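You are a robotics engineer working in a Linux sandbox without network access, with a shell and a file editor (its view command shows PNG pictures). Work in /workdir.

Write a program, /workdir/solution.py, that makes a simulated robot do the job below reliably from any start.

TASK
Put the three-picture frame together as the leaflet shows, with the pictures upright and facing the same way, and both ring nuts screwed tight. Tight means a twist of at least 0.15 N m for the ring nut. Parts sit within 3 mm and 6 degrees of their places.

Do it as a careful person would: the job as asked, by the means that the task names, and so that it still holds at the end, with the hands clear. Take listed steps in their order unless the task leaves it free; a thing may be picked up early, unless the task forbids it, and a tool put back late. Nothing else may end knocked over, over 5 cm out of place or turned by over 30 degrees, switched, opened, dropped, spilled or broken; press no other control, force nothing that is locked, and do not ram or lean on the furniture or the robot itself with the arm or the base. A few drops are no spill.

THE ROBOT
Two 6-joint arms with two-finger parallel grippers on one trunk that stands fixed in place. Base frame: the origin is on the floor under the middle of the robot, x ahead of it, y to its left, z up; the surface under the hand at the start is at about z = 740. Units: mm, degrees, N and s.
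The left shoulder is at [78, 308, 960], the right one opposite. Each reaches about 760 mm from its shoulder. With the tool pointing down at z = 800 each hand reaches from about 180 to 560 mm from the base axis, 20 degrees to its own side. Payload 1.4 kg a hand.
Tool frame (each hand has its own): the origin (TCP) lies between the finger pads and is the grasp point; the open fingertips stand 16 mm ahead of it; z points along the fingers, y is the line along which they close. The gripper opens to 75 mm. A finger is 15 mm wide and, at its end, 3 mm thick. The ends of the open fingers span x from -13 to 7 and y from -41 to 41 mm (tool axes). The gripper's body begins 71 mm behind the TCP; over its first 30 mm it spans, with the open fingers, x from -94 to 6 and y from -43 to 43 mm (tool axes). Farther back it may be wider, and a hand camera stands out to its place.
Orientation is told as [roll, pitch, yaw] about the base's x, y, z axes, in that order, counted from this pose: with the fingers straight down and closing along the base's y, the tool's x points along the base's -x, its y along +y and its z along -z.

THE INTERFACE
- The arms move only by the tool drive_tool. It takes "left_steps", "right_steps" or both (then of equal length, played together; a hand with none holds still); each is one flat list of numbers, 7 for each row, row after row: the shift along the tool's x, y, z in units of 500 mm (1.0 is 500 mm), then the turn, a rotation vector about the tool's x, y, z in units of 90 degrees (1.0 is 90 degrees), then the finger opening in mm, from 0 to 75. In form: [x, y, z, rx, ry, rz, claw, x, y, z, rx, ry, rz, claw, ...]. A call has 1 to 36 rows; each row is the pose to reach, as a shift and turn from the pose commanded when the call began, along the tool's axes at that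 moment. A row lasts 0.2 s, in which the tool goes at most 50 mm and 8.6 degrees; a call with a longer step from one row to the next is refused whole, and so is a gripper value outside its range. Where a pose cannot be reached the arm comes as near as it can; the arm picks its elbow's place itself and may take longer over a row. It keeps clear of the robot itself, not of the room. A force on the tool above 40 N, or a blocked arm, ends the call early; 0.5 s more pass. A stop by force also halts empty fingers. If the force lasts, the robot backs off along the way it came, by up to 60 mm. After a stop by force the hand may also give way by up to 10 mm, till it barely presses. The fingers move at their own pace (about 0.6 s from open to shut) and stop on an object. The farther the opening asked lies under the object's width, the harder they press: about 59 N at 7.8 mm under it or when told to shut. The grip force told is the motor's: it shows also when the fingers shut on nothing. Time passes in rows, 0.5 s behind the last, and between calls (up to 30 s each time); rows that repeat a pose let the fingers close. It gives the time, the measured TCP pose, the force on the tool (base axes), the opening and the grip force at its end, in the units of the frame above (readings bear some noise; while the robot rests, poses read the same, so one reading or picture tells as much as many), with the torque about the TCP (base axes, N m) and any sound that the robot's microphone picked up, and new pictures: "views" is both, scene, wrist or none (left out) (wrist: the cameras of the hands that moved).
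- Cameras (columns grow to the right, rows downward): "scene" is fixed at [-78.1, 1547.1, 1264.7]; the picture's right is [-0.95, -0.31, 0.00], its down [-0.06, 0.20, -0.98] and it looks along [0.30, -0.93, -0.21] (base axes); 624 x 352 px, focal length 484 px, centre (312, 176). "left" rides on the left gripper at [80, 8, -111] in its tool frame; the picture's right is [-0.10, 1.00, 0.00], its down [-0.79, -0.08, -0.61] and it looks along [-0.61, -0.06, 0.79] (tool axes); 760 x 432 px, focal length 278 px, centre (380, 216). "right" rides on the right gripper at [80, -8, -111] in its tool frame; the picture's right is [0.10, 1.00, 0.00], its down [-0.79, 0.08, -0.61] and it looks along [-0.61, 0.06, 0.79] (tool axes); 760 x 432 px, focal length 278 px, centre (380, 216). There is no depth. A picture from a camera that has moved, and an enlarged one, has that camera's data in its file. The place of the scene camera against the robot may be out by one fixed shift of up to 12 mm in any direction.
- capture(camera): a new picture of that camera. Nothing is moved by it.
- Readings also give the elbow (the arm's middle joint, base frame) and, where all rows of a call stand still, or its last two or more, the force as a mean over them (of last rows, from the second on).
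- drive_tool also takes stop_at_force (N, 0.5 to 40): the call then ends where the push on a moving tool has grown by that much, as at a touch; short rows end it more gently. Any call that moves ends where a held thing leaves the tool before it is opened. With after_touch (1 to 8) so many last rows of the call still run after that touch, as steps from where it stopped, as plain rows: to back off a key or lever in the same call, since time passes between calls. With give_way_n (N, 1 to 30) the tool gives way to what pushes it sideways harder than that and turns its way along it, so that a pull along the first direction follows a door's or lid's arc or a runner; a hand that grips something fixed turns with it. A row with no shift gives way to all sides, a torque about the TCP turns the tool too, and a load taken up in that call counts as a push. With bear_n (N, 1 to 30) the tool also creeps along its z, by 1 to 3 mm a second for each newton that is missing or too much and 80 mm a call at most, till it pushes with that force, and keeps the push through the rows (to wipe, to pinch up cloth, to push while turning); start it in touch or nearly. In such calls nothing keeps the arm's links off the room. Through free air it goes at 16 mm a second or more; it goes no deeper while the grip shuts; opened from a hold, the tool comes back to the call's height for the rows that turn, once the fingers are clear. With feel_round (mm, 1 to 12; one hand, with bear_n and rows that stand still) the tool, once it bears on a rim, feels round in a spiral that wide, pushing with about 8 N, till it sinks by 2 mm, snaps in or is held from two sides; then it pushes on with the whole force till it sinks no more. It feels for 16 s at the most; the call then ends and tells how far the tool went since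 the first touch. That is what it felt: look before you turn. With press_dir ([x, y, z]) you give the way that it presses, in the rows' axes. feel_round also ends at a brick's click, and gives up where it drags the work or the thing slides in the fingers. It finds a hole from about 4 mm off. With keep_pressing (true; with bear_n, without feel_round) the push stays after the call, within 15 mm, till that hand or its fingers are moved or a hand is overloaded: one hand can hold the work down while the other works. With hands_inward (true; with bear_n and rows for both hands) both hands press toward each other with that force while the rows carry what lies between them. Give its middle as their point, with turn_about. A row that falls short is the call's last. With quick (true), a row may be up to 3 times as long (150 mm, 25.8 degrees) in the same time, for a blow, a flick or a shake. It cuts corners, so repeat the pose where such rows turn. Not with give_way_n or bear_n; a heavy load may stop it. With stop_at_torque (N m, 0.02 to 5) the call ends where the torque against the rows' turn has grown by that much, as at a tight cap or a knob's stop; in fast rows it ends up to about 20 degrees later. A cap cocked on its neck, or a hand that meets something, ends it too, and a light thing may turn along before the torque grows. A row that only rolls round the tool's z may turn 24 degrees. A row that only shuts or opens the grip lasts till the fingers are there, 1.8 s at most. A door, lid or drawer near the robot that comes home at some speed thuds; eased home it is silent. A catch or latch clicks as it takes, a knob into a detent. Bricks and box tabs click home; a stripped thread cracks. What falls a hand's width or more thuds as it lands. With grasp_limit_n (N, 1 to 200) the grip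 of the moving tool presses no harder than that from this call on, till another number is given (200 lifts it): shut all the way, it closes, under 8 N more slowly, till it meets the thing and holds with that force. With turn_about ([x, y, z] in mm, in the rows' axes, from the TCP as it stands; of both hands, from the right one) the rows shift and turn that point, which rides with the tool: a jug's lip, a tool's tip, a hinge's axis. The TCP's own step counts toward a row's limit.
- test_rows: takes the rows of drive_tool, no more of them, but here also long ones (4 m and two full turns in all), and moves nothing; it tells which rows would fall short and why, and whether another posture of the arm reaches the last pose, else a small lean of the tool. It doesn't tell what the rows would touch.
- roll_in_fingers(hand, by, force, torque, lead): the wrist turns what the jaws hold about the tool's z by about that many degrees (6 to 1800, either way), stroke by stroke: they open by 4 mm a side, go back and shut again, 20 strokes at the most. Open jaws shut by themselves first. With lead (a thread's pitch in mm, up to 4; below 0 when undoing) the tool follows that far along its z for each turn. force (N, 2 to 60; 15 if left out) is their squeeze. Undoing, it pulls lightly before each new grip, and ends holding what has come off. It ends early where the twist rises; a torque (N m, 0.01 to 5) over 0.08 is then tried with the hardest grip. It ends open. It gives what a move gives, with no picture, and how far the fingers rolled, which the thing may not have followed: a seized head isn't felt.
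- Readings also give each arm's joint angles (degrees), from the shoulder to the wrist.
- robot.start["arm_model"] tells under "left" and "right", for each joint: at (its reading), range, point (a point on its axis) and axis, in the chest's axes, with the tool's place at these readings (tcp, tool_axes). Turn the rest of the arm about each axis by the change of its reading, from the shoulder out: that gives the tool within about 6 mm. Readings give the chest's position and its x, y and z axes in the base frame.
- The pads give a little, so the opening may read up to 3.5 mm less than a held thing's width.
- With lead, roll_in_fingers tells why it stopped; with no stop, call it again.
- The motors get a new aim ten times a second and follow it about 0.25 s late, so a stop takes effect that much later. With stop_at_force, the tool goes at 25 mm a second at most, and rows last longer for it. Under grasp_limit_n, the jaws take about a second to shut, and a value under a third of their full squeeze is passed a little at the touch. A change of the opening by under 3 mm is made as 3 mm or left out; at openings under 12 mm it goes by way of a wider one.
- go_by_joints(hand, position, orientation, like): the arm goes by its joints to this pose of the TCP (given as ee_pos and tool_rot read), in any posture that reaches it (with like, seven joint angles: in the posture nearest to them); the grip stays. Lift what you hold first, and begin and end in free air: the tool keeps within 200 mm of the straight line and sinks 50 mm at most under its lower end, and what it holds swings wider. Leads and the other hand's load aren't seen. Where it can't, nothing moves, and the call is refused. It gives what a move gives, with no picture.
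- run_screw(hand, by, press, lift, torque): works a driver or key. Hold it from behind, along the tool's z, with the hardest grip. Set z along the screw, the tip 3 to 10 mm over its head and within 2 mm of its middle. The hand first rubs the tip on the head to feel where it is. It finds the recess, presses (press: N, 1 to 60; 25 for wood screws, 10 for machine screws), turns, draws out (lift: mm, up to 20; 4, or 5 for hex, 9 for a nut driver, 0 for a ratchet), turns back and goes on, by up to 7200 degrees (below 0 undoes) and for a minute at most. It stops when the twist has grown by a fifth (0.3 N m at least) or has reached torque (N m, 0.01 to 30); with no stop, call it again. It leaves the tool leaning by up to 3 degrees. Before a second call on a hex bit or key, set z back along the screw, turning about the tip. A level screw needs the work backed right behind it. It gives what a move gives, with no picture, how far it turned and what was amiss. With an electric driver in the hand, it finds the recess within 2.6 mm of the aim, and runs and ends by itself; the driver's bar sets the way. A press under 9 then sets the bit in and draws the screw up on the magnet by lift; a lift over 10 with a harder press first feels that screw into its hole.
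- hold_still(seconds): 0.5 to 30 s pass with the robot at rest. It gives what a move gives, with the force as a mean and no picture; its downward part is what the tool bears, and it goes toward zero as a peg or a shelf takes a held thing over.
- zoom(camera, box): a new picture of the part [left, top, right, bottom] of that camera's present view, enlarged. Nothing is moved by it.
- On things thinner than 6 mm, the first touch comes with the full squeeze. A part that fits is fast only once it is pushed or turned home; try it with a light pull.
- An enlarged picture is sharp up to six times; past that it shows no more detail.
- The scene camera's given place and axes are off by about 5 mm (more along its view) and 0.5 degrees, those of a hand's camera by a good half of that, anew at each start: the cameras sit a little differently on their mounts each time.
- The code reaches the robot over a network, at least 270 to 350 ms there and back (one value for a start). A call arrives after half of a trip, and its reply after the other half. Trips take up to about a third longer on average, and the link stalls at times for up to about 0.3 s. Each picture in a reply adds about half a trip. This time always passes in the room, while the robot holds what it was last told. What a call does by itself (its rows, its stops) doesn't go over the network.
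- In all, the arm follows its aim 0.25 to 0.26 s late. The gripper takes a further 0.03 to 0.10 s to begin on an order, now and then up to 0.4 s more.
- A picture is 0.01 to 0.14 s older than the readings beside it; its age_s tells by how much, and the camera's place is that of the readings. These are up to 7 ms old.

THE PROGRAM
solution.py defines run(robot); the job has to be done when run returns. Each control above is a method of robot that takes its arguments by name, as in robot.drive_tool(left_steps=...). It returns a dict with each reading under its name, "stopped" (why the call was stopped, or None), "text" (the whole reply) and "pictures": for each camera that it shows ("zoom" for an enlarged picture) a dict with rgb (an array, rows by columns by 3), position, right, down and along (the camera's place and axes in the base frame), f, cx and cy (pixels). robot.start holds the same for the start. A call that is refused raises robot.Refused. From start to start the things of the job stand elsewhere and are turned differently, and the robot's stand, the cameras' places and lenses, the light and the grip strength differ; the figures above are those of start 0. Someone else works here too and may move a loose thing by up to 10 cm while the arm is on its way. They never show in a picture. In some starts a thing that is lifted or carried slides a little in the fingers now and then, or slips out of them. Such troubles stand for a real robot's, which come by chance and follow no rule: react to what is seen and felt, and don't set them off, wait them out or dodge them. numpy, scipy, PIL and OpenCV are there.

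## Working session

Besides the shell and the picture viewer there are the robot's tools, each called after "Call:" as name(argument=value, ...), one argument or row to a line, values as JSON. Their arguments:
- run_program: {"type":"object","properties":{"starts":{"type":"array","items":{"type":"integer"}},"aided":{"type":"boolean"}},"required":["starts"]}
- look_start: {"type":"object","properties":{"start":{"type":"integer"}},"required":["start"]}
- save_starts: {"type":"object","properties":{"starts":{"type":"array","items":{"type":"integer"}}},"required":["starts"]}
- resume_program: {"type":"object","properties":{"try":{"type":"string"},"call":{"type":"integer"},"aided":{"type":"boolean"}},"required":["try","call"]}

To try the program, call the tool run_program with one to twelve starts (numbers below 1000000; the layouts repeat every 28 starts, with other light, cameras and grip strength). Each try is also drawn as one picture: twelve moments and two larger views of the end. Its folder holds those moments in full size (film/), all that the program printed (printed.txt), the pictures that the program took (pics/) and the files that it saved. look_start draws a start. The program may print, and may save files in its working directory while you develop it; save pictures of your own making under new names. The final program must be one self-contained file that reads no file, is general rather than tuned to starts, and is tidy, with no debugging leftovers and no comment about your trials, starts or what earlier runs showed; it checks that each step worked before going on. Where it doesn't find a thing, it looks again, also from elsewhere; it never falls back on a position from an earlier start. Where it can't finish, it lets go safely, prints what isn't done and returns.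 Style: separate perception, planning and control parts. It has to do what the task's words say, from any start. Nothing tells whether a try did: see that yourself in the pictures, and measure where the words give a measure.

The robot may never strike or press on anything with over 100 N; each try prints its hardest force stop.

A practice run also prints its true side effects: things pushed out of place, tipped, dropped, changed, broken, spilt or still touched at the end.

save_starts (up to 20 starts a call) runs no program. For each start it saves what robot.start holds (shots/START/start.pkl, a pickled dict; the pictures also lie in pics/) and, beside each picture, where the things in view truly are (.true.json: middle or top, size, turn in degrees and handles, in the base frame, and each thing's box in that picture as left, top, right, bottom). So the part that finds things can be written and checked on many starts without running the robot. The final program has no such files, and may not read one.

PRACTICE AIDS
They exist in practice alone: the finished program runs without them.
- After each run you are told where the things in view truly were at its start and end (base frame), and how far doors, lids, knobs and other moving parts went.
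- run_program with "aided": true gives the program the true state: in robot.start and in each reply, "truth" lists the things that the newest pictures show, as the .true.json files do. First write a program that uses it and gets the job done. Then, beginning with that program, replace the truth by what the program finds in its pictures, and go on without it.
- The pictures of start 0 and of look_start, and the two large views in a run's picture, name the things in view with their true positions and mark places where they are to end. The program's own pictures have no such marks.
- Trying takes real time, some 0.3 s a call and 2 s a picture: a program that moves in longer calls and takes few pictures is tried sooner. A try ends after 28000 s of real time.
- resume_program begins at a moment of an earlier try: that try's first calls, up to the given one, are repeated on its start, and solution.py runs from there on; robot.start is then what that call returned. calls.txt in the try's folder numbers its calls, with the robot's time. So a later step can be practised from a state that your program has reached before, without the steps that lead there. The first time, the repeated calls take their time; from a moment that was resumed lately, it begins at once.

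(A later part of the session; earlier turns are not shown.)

```bash
cd /workdir; ls; ls src runs; wc -l src/*.py; cat mk.sh nt blob.sh
```

```text
blob.sh
dev
dump.py
k0.py
lib0.py
mk.sh
mont.py
nt
pics
runs
shots
solution.py
src
start0
t.py
view
runs:
002_start8
003_start8
004_start8
005_start2
006_start3
007_start10
007_start2
007_start4
008_start10
009_start10
010_start10
011_start13
011_start7
012_start10
012_start2
013_start10
014_start10
015_start10
015_start4
016_start10
016_start4
017_start18
018_start10
018_start4
019_start11
019_start13
019_start4
020_start11
020_start13
020_start4
021_start11
021_start15
021_start17
021_start18
021_start2
021_start9
022_start2
023_start4
024_start4
025_start4

src:
dev_base.py
dev_blob.py
dev_collect.py
dev_j.py
dev_nut.py
dev_post.py
dev_probe.py
dev_truth.py
off.py
p10_geom.py
p20_fit.py
p30_parts.py
p50_map.py
p60_plan.py
p61_grips.py
p70_ctrl.py
p80_skills.py
p90_job.py
    35 src/dev_base.py
     1 src/dev_blob.py
    46 src/dev_collect.py
    18 src/dev_j.py
    12 src/dev_nut.py
    43 src/dev_post.py
    16 src/dev_probe.py
    54 src/dev_truth.py
    55 src/off.py
   213 src/p10_geom.py
   262 src/p20_fit.py
   140 src/p30_parts.py
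   183 src/p50_map.py
   171 src/p60_plan.py
    55 src/p61_grips.py
   152 src/p70_ctrl.py
   155 src/p80_skills.py
   273 src/p90_job.py
  1884 total
#!/bin/bash
cat src/p[0-9]*.py > solution.py
if [ -n "$1" ]; then cat src/dev_base.py "$@" >> solution.py; fi
python3 -c "import solution"
#!/bin/bash
for d in "$@"; do echo "== $d"; grep -v '^  v.*\] sd' runs/$d/notes.txt | cut -c1-${W:-130}; done
#!/bin/bash
python3 -c "
import base64,zlib,sys
print('BLOB = %r' % base64.b64encode(zlib.compress(open('$1','rb').read(),9)).decode())" > src/dev_blob.py
```

```bash
cd /workdir; cat src/p90_job.py
```

```text
# ======================================================================================================================
# The job
# ======================================================================================================================

TURNING_FORCE = 25
TIGHT_READING = 0.36


class Assembly(Worker):
    """The steps of the leaflet."""

    def spots(self, thing, rest):
        """Free places, near the holder and in the trays, where a thing may be put down to take it anew."""
        places = [self.foot.pose @ shift(x, y, TABLE - RAIL_TOP) for x, y in ((-105, -70), (-105, 0), (-105, 70), (110, 0))]
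        places += [tray.pose @ shift(x, y, 5) for tray in self.trays if tray.pose[1, 3] > 0 for x, y in ((20, 5), (110, 5))]
        free = self.planner.clearance(stack(places), np.array([(0, 0, 36, 32.0)]), [thing]) > 0
        return [place @ turn(2, yaw) @ rest for place in stack(places)[free] for yaw in range(0, 360, 45)]

    def bumped(self, hand):
        """After a touch on the frame, which has some play in its holder."""
        self.world.jolted(hand)
        self.world.loosen(self.foot, spread(0.4, 0.5, 0.1, 0.03, 0.2, 0.1))

    def set_post(self, y):
        foot, grips = self.foot, post_grips()
        seats = [foot.pose @ shift(0, y, -SOCKET_DEPTH) @ stack([np.eye(4), shift(z=20) @ turn(1, 6)]) @ turn(2, yaw) for yaw in (0, 180)]
        loose = [post for post in self.posts if post.carrier is None]
        costs = [self.planner.next_move(post, grips, seats).cost for post in loose]
        post = loose[np.argmin(np.minimum(costs, 2) + [np.linalg.norm(post.pose[:3, 3] - seats[0][0, :3, 3]) / 1000 for post in loose])]
        move = self.fetch(post, grips, seats, self.spots(post, np.eye(4)))
        hand, facing = move.hand, turn(2, 0 if (inv(foot.pose) @ move.place)[0, 0] > 0 else 180)
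        seat = shift(0, y, -SOCKET_DEPTH) @ facing
        side = -np.sign(y) if abs(y) > 100 else SENSE[hand.side]
        corner = np.array([10, 9 * side, 0])
        stroke = [shift(dx, y + side * dy, height) @ pose(corner) @ turn(1, tilt) @ turn(0, -side * tilt) @ pose(-corner) @ facing
                  for dx, dy, height, tilt in ((-3, -3, 0, 6), (0, 4, -5.5, 6), (0, 3, -9, 3), (0, 1, -13, 0), (0, 0, -13, 0))]

        def look():
            self.check_hold(post, foot, also=apply(foot.pose, [(0, y - 30, 0), (0, y + 30, 0)]))

        self.carry(post, foot.pose @ shift(z=28) @ stroke[0])
        self.eyes[hand].fit(self.eyes[hand].shoot(), foot)
        for _ in range(5):
            self.peck(post, foot, stroke[0], apply(facing, [corner]), look, (1.3, 1.3), 4.5)
            self.lower(post, foot, stroke[1:], apply(facing, corner))
            self.bumped(hand)
            look()
            note('  seen', offset(foot.pose @ seat, post.pose))
            if offset(foot.pose @ seat, post.pose)[2] < 3.5:
                break
            self.arms[hand].glide(shift(z=22) @ hand.pose, pace=8, learn=0)
        else:
            raise Trouble("the post does not go into its socket")
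        self.let_go(post, move.grip.opening, foot)
        self.look(hand, post, foot)
        note('POST', y, offset(foot.pose @ seat, post.pose), truth_of('grooved post', post.pose[:3, 3] + (0, 0, 43)))
        self.world.put(post, seat, spread(0.25, 0.25, 0.1, 0.1, 0.1, 1.0), foot)
        self.standing[y] = post

    def sway(self, post):
        """Posts stand loosely in their sockets; one that is touched may lean."""
        upright = next(shift(0, y, -SOCKET_DEPTH) for y, other in self.standing.items() if other is post)
        self.world.put(post, upright @ turn(2, 0 if post.place[0, 0] > 0 else 180), spread(0.25, 0.25, 0.1, 2.5, 2.5, 1.0), self.foot)

    def set_card(self, card, y):
        foot, top = self.foot, 86 - SOCKET_DEPTH
        posts = [self.standing[s] for s in SOCKETS if abs(s - y) < 45]
        hand = self.fetch(card, card_grips(), [foot.pose @ shift(0, y, np.array([32, top + 20]))]).hand
        corners = np.array([(0, -35, 0), (0, 35, 0)], float)

        def look():
            self.check_hold(card, *posts, also=apply(foot.pose, [(0, y - 50, top - 25), (0, y + 50, top - 25)]))

        def in_grooves():
            for post in posts:
                self.sway(post)
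            look()
            gaps = []
            for post in posts:
                edge = apply(inv(post.pose) @ card.pose, [(0, 35 * np.sign(post.place[1, 3] - y), z) for z in (0, 70)])
                gaps.append(edge[0] + (edge[1] - edge[0]) * (86 - edge[0, 2]) / (edge[1, 2] - edge[0, 2]))
                gaps[-1][2] = edge[0, 2] - 86
            note('  grooves', *gaps, *[offset(foot.pose, p.pose @ turn(2, 0 if p.place[0, 0] > 0 else 180))[3:5] for p in posts])
            return np.all(np.abs(gaps)[:, :2] < (2.5, 7.8)) and np.max(np.array(gaps)[:, 2]) < -1.5

        self.carry(card, foot.pose @ shift(0, y, top + 28))
        shot = self.eyes[hand].shoot()
        for body in (foot, *posts):
            self.eyes[hand].fit(shot, body)
        for attempt in range(8):
            look()
            a, b = (apply(inv(foot.pose) @ post.pose, (0, 0, 86)) for post in posts)
            mouth = shift(*(a + b)[:2] / 2, top) @ turn(2, np.degrees(np.arctan2(a[0] - b[0], b[1] - a[1])))
            note('  mouth', a, b)
            self.peck(card, foot, mouth, corners, look, (0.5, 0.4), 4.5)
            if in_grooves():
                self.lower(card, foot, [shift(0, y, top - 16)])
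                if in_grooves() and not AGAIN(attempt):
                    break
            self.lower(card, foot, [shift(0, y, top + 20)], pace=8)
        else:
            raise Trouble("the picture does not go into the grooves")
        self.arms[hand].glide(foot.pose @ shift(0, y, 33) @ inv(card.place), pace=5, learn=0)
        note('card in', offset(foot.pose @ shift(0, y, 0), card.pose))
        self.let_go(card, WIDEST, foot)
        self.world.put(card, shift(0, y, 0), spread(0.6, 0.6, 3, 0.3, 0.5, 0.7), foot)
        for post in posts:
            self.sway(post)
        self.look(hand, card, foot, *posts)
        note('CARD', y, offset(foot.pose @ shift(0, y, 0), card.pose), *[offset(foot.pose, p.pose @ turn(2, 0 if p.place[0, 0] > 0 else 180))[3:5] for p in posts])

    def set_head(self):
        foot, head = self.foot, self.head
        move = self.fetch(head, head_grips(), [foot.pose @ shift(z=np.array([70, 120])) @ turn(2, yaw) for yaw in (0, 180)])
        hand, facing = move.hand, turn(2, 0 if (inv(foot.pose) @ move.place)[0, 0] > 0 else 180)
        watcher, holes = self.other(hand), np.array([(0, -ROD, 0), (0, ROD, 0)])
        eye = self.eyes[watcher]

        def look():
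            for points in (np.r_[apply(head.pose, head.kind.balls[:, :3]), apply(foot.pose, holes)], *apply(foot.pose, holes[:, None] + [(0, 0, 55), (0, 0, 125)])):
                shot = eye.shoot(points, 15)
                for body in (foot, head):
                    eye.fit(shot, body)

        def heights():
            self.bumped(hand)
            look()
            note('  ends', *(apply(inv(foot.pose) @ head.pose @ facing, holes) - holes))
            return apply(inv(foot.pose) @ head.pose, holes)[:, 2]

        self.carry(head, foot.pose @ shift(z=ROD_TOP + 25) @ facing)
        self.check_hold(head, foot)
        for wanted in ((0.6, 0.8, -0.7), (1, 0.25, -0.35)):
            self.go(watcher, self.planner.viewpoint(watcher, apply(foot.pose, (0, -30 * SENSE[watcher.side], 70)), 270, np.array(wanted) * (1, SENSE[watcher.side], 1)))
            look()
        for _ in range(6):
            self.peck(head, foot, shift(z=ROD_TOP) @ facing, holes, look, (0.9, 0.7), 9)
            if heights().max() < ROD_TOP - 4:
                break
            self.lower(head, foot, [shift(z=ROD_TOP + 20) @ facing], pace=8)
        else:
            raise Trouble("the head rail does not go onto the rods")
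        for dx, dy in ((0, 0), (-2, 0), (2, 0), (0, 3), (0, -3), (-2, 3), (-2, -3), (2, 3), (2, -3)):
            self.lower(head, foot, [shift(dx, dy, z) @ facing for z in (82, 65)])
            if heights().max() < 72.5:
                break
        else:
            raise Trouble("the head rail does not go onto the posts")
        self.let_go(head, move.grip.opening, foot)
        heights()
        self.park(watcher)

    def set_nut(self, nut, y):
        """Slips a nut over the tip of a rod, as far as the thread, where it stays by itself."""
        foot, top, lying = self.foot, shift(0, y, ROD_TOP), tilt_of(nut.pose) > 45
        goals = [foot.pose @ top @ shift(z=np.array([-5, 12])) @ turn(2, yaw) for yaw in range(0, 360, 20)]
        move = self.fetch(nut, lying_nut_grips() if lying else standing_nut_grips(), goals, self.spots(nut, LYING if lying else np.eye(4)))
        hand, watcher, mouth = move.hand, self.other(move.hand), shift(z=5) @ inv(foot.pose) @ move.place
        frame = [foot] + [self.head] * (self.head.carrier is foot)

        def look():
            around = apply(foot.pose, [(0, y - 20, 55), (0, y + 20, 55)])
            self.check_hold(nut, *frame, also=around)
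            self.look(watcher, nut, *frame, also=around)

        def sunk():
            self.bumped(hand)
            look()
            note('  nut at', offset(foot.pose @ mouth, nut.pose))
            miss = (inv(foot.pose @ top) @ nut.pose)[:3, 3]
            return np.hypot(*miss[:2]), -miss[2]

        self.carry(nut, foot.pose @ shift(z=25) @ mouth)
        tip = apply(foot.pose, top[:3, 3])
        across = unit(np.cross(tip - hand.camera[:3, 3], EZ))
        self.go(watcher, self.planner.viewpoint(watcher, tip, 230, np.array([across, -across]) - 0.35 * EZ, 15))
        note('views', unit(tip - hand.camera[:3, 3]), unit(tip - watcher.camera[:3, 3]), np.linalg.norm(tip - watcher.camera[:3, 3]), 'q', hand.joints)
        for eye in self.eyes.values():
            shot = eye.shoot()
            for body in frame:
                eye.fit(shot, body)
        for _ in range(6):
            rate = self.peck(nut, foot, mouth, np.zeros((1, 3)), look, (0.6, 0.6), 5)
            aside, depth = sunk()
            for _ in range(3):
                if depth < 3.8 and aside < 1 + 0.6 * depth:
                    self.arms[hand].dip(3.5 * rate)
                    aside, depth = sunk()
            if aside < 3.5 and 3.0 < depth < 7.0:
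                break
            self.lower(nut, foot, [shift(z=16) @ mouth])
        else:
            raise Trouble("the ring nut does not go onto the rod")
        self.let_go(nut, move.grip.opening, foot)
        self.world.put(nut, shift(0, y, THREAD_START) @ turn(2, yaw_of(nut.place)), spread(0.2, 0.2, 1, 2, 2, 10), foot)
        if not (self.look(watcher, nut, *frame) | self.look(hand, nut, *frame)):
            raise Trouble("the ring nut has not stayed on the rod")
        note('NUT ON', nut.place[:3, 3], truth_of('ring nut', nut.pose[:3, 3]))
        self.park(watcher)

    def best_swing(self, nut):
        """The hand, the grip and the yaws, clockwise, of the longest easy stroke about a nut's axis."""
        axis, yaws, options = pose(nut.pose[:3, 3]), np.arange(270.0, -271, -5), []
        for hand, lean in itertools.product(self.hands, (10, 15, 20, 25, 30, 35)):
            tools = shift(z=np.array([3.0, -8]))[:, None] @ axis @ turn(2, yaws) @ turning_grip(0, lean).tool
            easy = yaws[strain(hand.joints_for(tools)).max(0) < 0.4]
            for run in np.split(easy, np.flatnonzero(np.diff(easy) < -5) + 1):
                options.append((min(len(run) * 5, 185) - 2.5 * lean, hand, turning_grip(0, lean), run[max(0, len(run) - 37) // 2:][:37]))
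        return max(options, key=lambda option: option[0])[1:]


    def screw(self, nut, y, tighten):
        """Runs a nut down stroke by stroke, till it is just over the head rail or, with `tighten`, till it is tight.
        The grip is kept so light that it slips before the thread could strip."""
        foot, (hand, grip, yaws) = self.foot, self.best_swing(nut)
        arm, twist = self.arms[hand], 0.0
        note('swing', hand.side, yaws[0], yaws[-1], 180 - tilt_of(grip.tool))

        def tools(yaws):
            return foot.pose @ shift(0, y, nut.place[2, 3]) @ turn(2, yaws) @ grip.tool

        def swing(yaws, learn=0.0):
            return arm.follow(hand.joints_for(tools(yaws)), learn)[hand.side + "_moment"][2]

        def look(turned=0.0):
            for doubt in (spread(0.2, 0.2, 0.4, 0.5, 0.5, 5 + abs(turned) / 6), spread(0.3, 0.3, 2, 2, 2, 50)):
                self.world.put(nut, shift(0, y, nut.place[2, 3] + turned * THREAD_PITCH / 360) @ turn(2, yaw_of(nut.place) + turned), doubt, foot)
                if self.look(hand, nut, foot, self.head, also=apply(foot.pose, [(0, y - 20, 70), (0, y + 20, 70)])):
                    note('  nut z %.2f' % nut.place[2, 3], 'yaw %.1f' % yaw_of(nut.place), truth_of('ring nut', nut.pose[:3, 3]), truth_of('head rail', nut.pose[:3, 3]))
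                    return
                turned = 0.0
            raise Trouble("the ring nut is not seen on its rod")

        self.park(self.other(hand))
        arm.set_jaws(grip.opening, 1, grasp_limit_n=TURNING_FORCE)
        middle = len(yaws) // 2
        self.go(hand, hand.joints_for(tools(yaws[middle]) @ shift(z=-45)))
        for back in (15, 0):
            look()
            arm.glide(tools(yaws[middle]) @ shift(z=-back), learn=0.7)
        swing(yaws[middle::-1], 0.4)
        for _ in range(45):
            look()
            free = yaws[yaws >= yaws[0] - (nut.place[2, 3] - HEAD_TOP - 0.8) / THREAD_PITCH * 360]
            if len(free) < 8 and not tighten:
                break
            arm.set_jaws(0)
            done = max(len(free), 1)
            try:
                swing(free)
            except Trouble:
                pass
            while tighten and done < len(yaws) and twist < TIGHT_READING:
                twist = swing(yaws[done:done + 2])
                note('    twist', yaws[done], twist, hand.opening)
                done = min(done + 2, len(yaws))
            if twist >= TIGHT_READING and tighten == 2:
                for force in (25, 25, 25, 35, 35, 35, 45, 45, 45, 200, 200, 200, 200, 200, 200, 200):
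                    if done >= len(yaws): break
                    arm.set_jaws(0, grasp_limit_n=force); r = arm.follow(hand.joints_for(tools(yaws[done:done + 1])), 0); done += 1; self.bumped(hand); look(-3)
                    note('    test', force, yaws[done - 1], r[hand.side + '_moment'], hand.opening, r[hand.side + '_gripper_force'])
            arm.set_jaws(grip.opening)
            self.bumped(hand)
            look(yaws[done - 1] - yaws[0])
            if twist >= TIGHT_READING:
                break
            swing(yaws[done - 1::-1], 0.4)
        else:
            raise Trouble("the ring nut does not run down its rod")
        arm.glide(shift(z=45) @ hand.pose if np.isfinite(hand.joints_for(shift(z=45) @ hand.pose)).all() else hand.pose @ shift(z=-45), pace=10, learn=0)
        arm.set_jaws(grip.opening, 1, grasp_limit_n=200)
```

```bash
cd /workdir; cat src/p80_skills.py
```

```text
# ======================================================================================================================
# Control: skills
# ======================================================================================================================

class Worker:
    """Looks at things, takes them, carries them and lowers them into places."""

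    def __init__(self, robot):
        self.world = Map()
        self.link, self.planner = Link(robot, self.world), Planner(self.world)
        self.left, self.right = self.hands = tuple(self.world.hands.values())
        self.arms = {hand: Arm(self.link, hand) for hand in self.hands}
        self.eyes = {hand: Eye(self.link, hand) for hand in self.hands}

    def other(self, hand):
        return self.left if hand is self.right else self.right

    def go(self, hand, q):
        self.arms[hand].follow(self.planner.route(hand, q))

    def park(self, hand):
        q = joints_for(hand.side, shift(260, -430 * SENSE[hand.side], 1000) @ FINGERS_DOWN)
        if np.abs(q - hand.joints).max() > 3:
            self.go(hand, q)

    def calibrate(self, hand):
        """Finds where the camera sits on the hand, from the fingers that it sees."""
        for opening in (30, 48):
            self.arms[hand].set_jaws(opening)
            shot = self.eyes[hand].shoot(apply(hand.pose, [(0, -opening / 2, 5), (0, opening / 2, 5)]))
            self.eyes[hand].fit(shot, hand, finger_shape(hand.opening))

    def look(self, hand, thing, *others, also=np.zeros((0, 3)), margin=10.0):
        """Fits a thing, and others with it, in the closest picture that the camera gives from where it is."""
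        shot = self.eyes[hand].shoot(np.r_[apply(thing.pose, thing.kind.balls[:, :3]), also], margin)
        return [self.eyes[hand].fit(shot, body).found for body in (*others, thing)][-1]

    def take(self, hand, thing, grip):
        arm = self.arms[hand]
        self.park(self.other(hand))
        arm.set_jaws(grip.opening, 1)
        self.go(hand, hand.joints_for(thing.pose @ grip.tool @ shift(z=-45)))
        if not self.look(hand, thing, margin=15):
            raise Trouble(f"the {thing.kind.name} is not where it was")
        room = min((grip.opening - grip.width) / 2 - 1.5, 3.0)
        for _ in range(4):
            arm.glide(thing.pose @ grip.tool @ shift(z=-22), pace=8, learn=0.7)
            self.look(hand, thing)
            note('  near', offset(thing.pose @ grip.tool @ shift(z=-22), hand.pose))
            if abs(offset(hand.pose, thing.pose @ grip.tool @ shift(z=-22))[1]) < room:
                break
            arm.glide(thing.pose @ grip.tool @ shift(z=-40), pace=10, learn=0)
        arm.glide(shift(z=-grip.sink) @ thing.pose @ grip.tool, pace=7, learn=0)
        for rider in self.world.things:
            if rider.carrier is thing:
                self.world.hand_over(rider, None)
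        miss = offset(thing.pose @ grip.tool, hand.pose)
        arm.set_jaws(0, 2)
        note('take', thing.kind.name, hand.side, 'miss', miss, 'width', hand.opening)
        if not -5.0 < hand.opening - grip.width < 1.5:
            raise Trouble(f"the {thing.kind.name} is not in the fingers")
        lever = adjoint(grip.tool)
        self.world.put(thing, inv(grip.tool @ nudge(miss * (1, 0, 1, 0, 1, 0))), lever @ (spread(2, 1, 2, 5, 8, 5) if thing.kind is NUT else spread(1, 0.3, 1, 0.4, 1.5, 0.4)) @ lever.T, hand)
        arm.glide(shift(z=25) @ hand.pose, pace=8, learn=0)
        self.check_hold(thing)

    def check_hold(self, thing, *others, **framing):
        """Looks at a thing in the fingers, where it may have slid."""
        lever = adjoint(inv(thing.place))
        self.world.loosen(thing, lever @ spread(0.3, 0.05, 0.3, 0.1, 0.5, 0.1) @ lever.T)
        if not self.look(thing.carrier, thing, *others, **framing):
            self.world.loosen(thing, lever @ spread(4, 0.3, 4, 1, 8, 1) @ lever.T)
            if not self.look(thing.carrier, thing, margin=25):
                raise Trouble(f"the {thing.kind.name} is not seen in the fingers")

    def carry(self, thing, place):
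        self.go(thing.carrier, thing.carrier.joints_for(place @ inv(thing.place)))

    def let_go(self, thing, opening, base=None):
        hand = thing.carrier
        self.world.hand_over(thing, base)
        self.world.loosen(thing, spread([1] * 3, [1] * 3))
        self.arms[hand].set_jaws(opening, 3)
        self.arms[hand].glide(hand.pose @ shift(z=-40), pace=10, learn=0)

    def put_down(self, thing, place, opening):
        hand = thing.carrier
        self.carry(thing, shift(z=20) @ place)
        self.check_hold(thing)
        for depth in (5, 9, 13):
            self.arms[hand].glide(shift(z=-depth) @ place @ inv(thing.place), pace=4, learn=0)
            note('put down', depth, thing.pose[:3, 3] - place[:3, 3])
            if thing.pose[2, 3] - place[2, 3] > 2.5 - depth:
                break
        self.let_go(thing, opening)

    def fetch(self, thing, grips, goals, spots=()):
        """Gets a thing into a hand in such a way that it can be brought to one of the goals."""
        for _ in range(4):
            move = self.planner.next_move(thing, grips, goals, spots)
            note('move', thing.kind.name, '%.2f' % move.cost, move.hand.side, 'lean %.0f' % (180 - tilt_of(move.grip.tool)), move.grip.width, move.place[:3, 3], move.final)
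            if not np.isfinite(move.cost):
                break
            self.take(move.hand, thing, move.grip)
            if move.final:
                return move
            self.put_down(thing, move.place, move.grip.opening)
            self.look(move.hand, thing)
        raise Trouble(f"no way was found to take the {thing.kind.name}")

    def aim(self, thing, base, place, points, look, within, height=8.0):
        """Hovers a held thing over its pose `place` on `base`, such that a dip of the shoulder brings its `points`
        `within` so many mm (along x and y) of where they are then. `look()` brings the map up to date.
        Returns the degrees of dip for each mm, and the height that the thing hovers at."""
        hand = thing.carrier
        arm, joints = self.arms[hand], [0, 1, 2, 5][:2 + len(points)]

        def misses(q):
            now, lower = (apply(inv(base.pose) @ hand.tool_at(q + dip * np.eye(6)[1]) @ thing.place, points) for dip in (0, 1))
            away = now - apply(place, points)
            aside = (away - (lower - now) * away[:, 2:] / (lower - now)[:, 2:])[:, :2]
            return np.r_[(aside / within).ravel(), (away[:, 2].min() - height) / 3], (now - lower)[:, 2].mean()

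        arm.glide(*(base.pose @ shift(z=np.array([height + 10, height + 2])) @ place @ inv(thing.place)), about=apply(thing.place, points).mean(0))
        look()
        trims, fresh = 0, True
        while trims < 14:
            miss = misses(hand.joints)[0]
            note('  aim', trims, 'seen' if fresh else '    ', miss[:-1].reshape(-1, 2).ravel() * np.tile(within, len(points)), 'h %.1f' % (height + 3 * miss[-1]), offset(base.pose @ place, thing.pose)[3:])
            if np.abs(miss).max() < 1 + 0.06 * trims:
                if fresh:
                    break
                look()
                fresh = True
                continue
            J = np.array([misses(hand.joints + 0.1 * np.eye(6)[k])[0] - miss for k in joints]).T / 0.1
            choices = [list(some) for count in range(1, len(joints) + 1) for some in itertools.combinations(range(len(joints)), count)]
            steps = [-np.linalg.solve(J[:, some].T @ J[:, some] + 0.05 * np.eye(len(some)), J[:, some].T @ miss) for some in choices]
            best = np.argmin([np.linalg.norm(miss + J[:, some] @ step) + 0.3 * len(some) for some, step in zip(choices, steps)])
            step = np.eye(6)[joints][choices[best]].T @ np.clip(steps[best], -3, 3)
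            before = hand.joints
            arm.trim(step)
            note('      trim', step, hand.joints - before - step)
            trims, fresh = trims + 1, False
        miss, sink = misses(hand.joints)
        return 1 / sink, height + 3 * miss[-1]

    def peck(self, thing, base, place, points, look, within, depth):
        rate, height = self.aim(thing, base, place, points, look, within)
        self.arms[thing.carrier].dip(rate * (height + depth))
        note('  PECK c%d' % CALLS[0], *(apply(inv(base.pose) @ thing.pose, points) - apply(place, points)))
        return rate

    def lower(self, thing, base, places, about=(0, 0, 0), pace=4.0):
        self.arms[thing.carrier].glide(*(base.pose @ stack(places) @ inv(thing.place)), about=apply(thing.place, about), pace=pace, learn=0)
```

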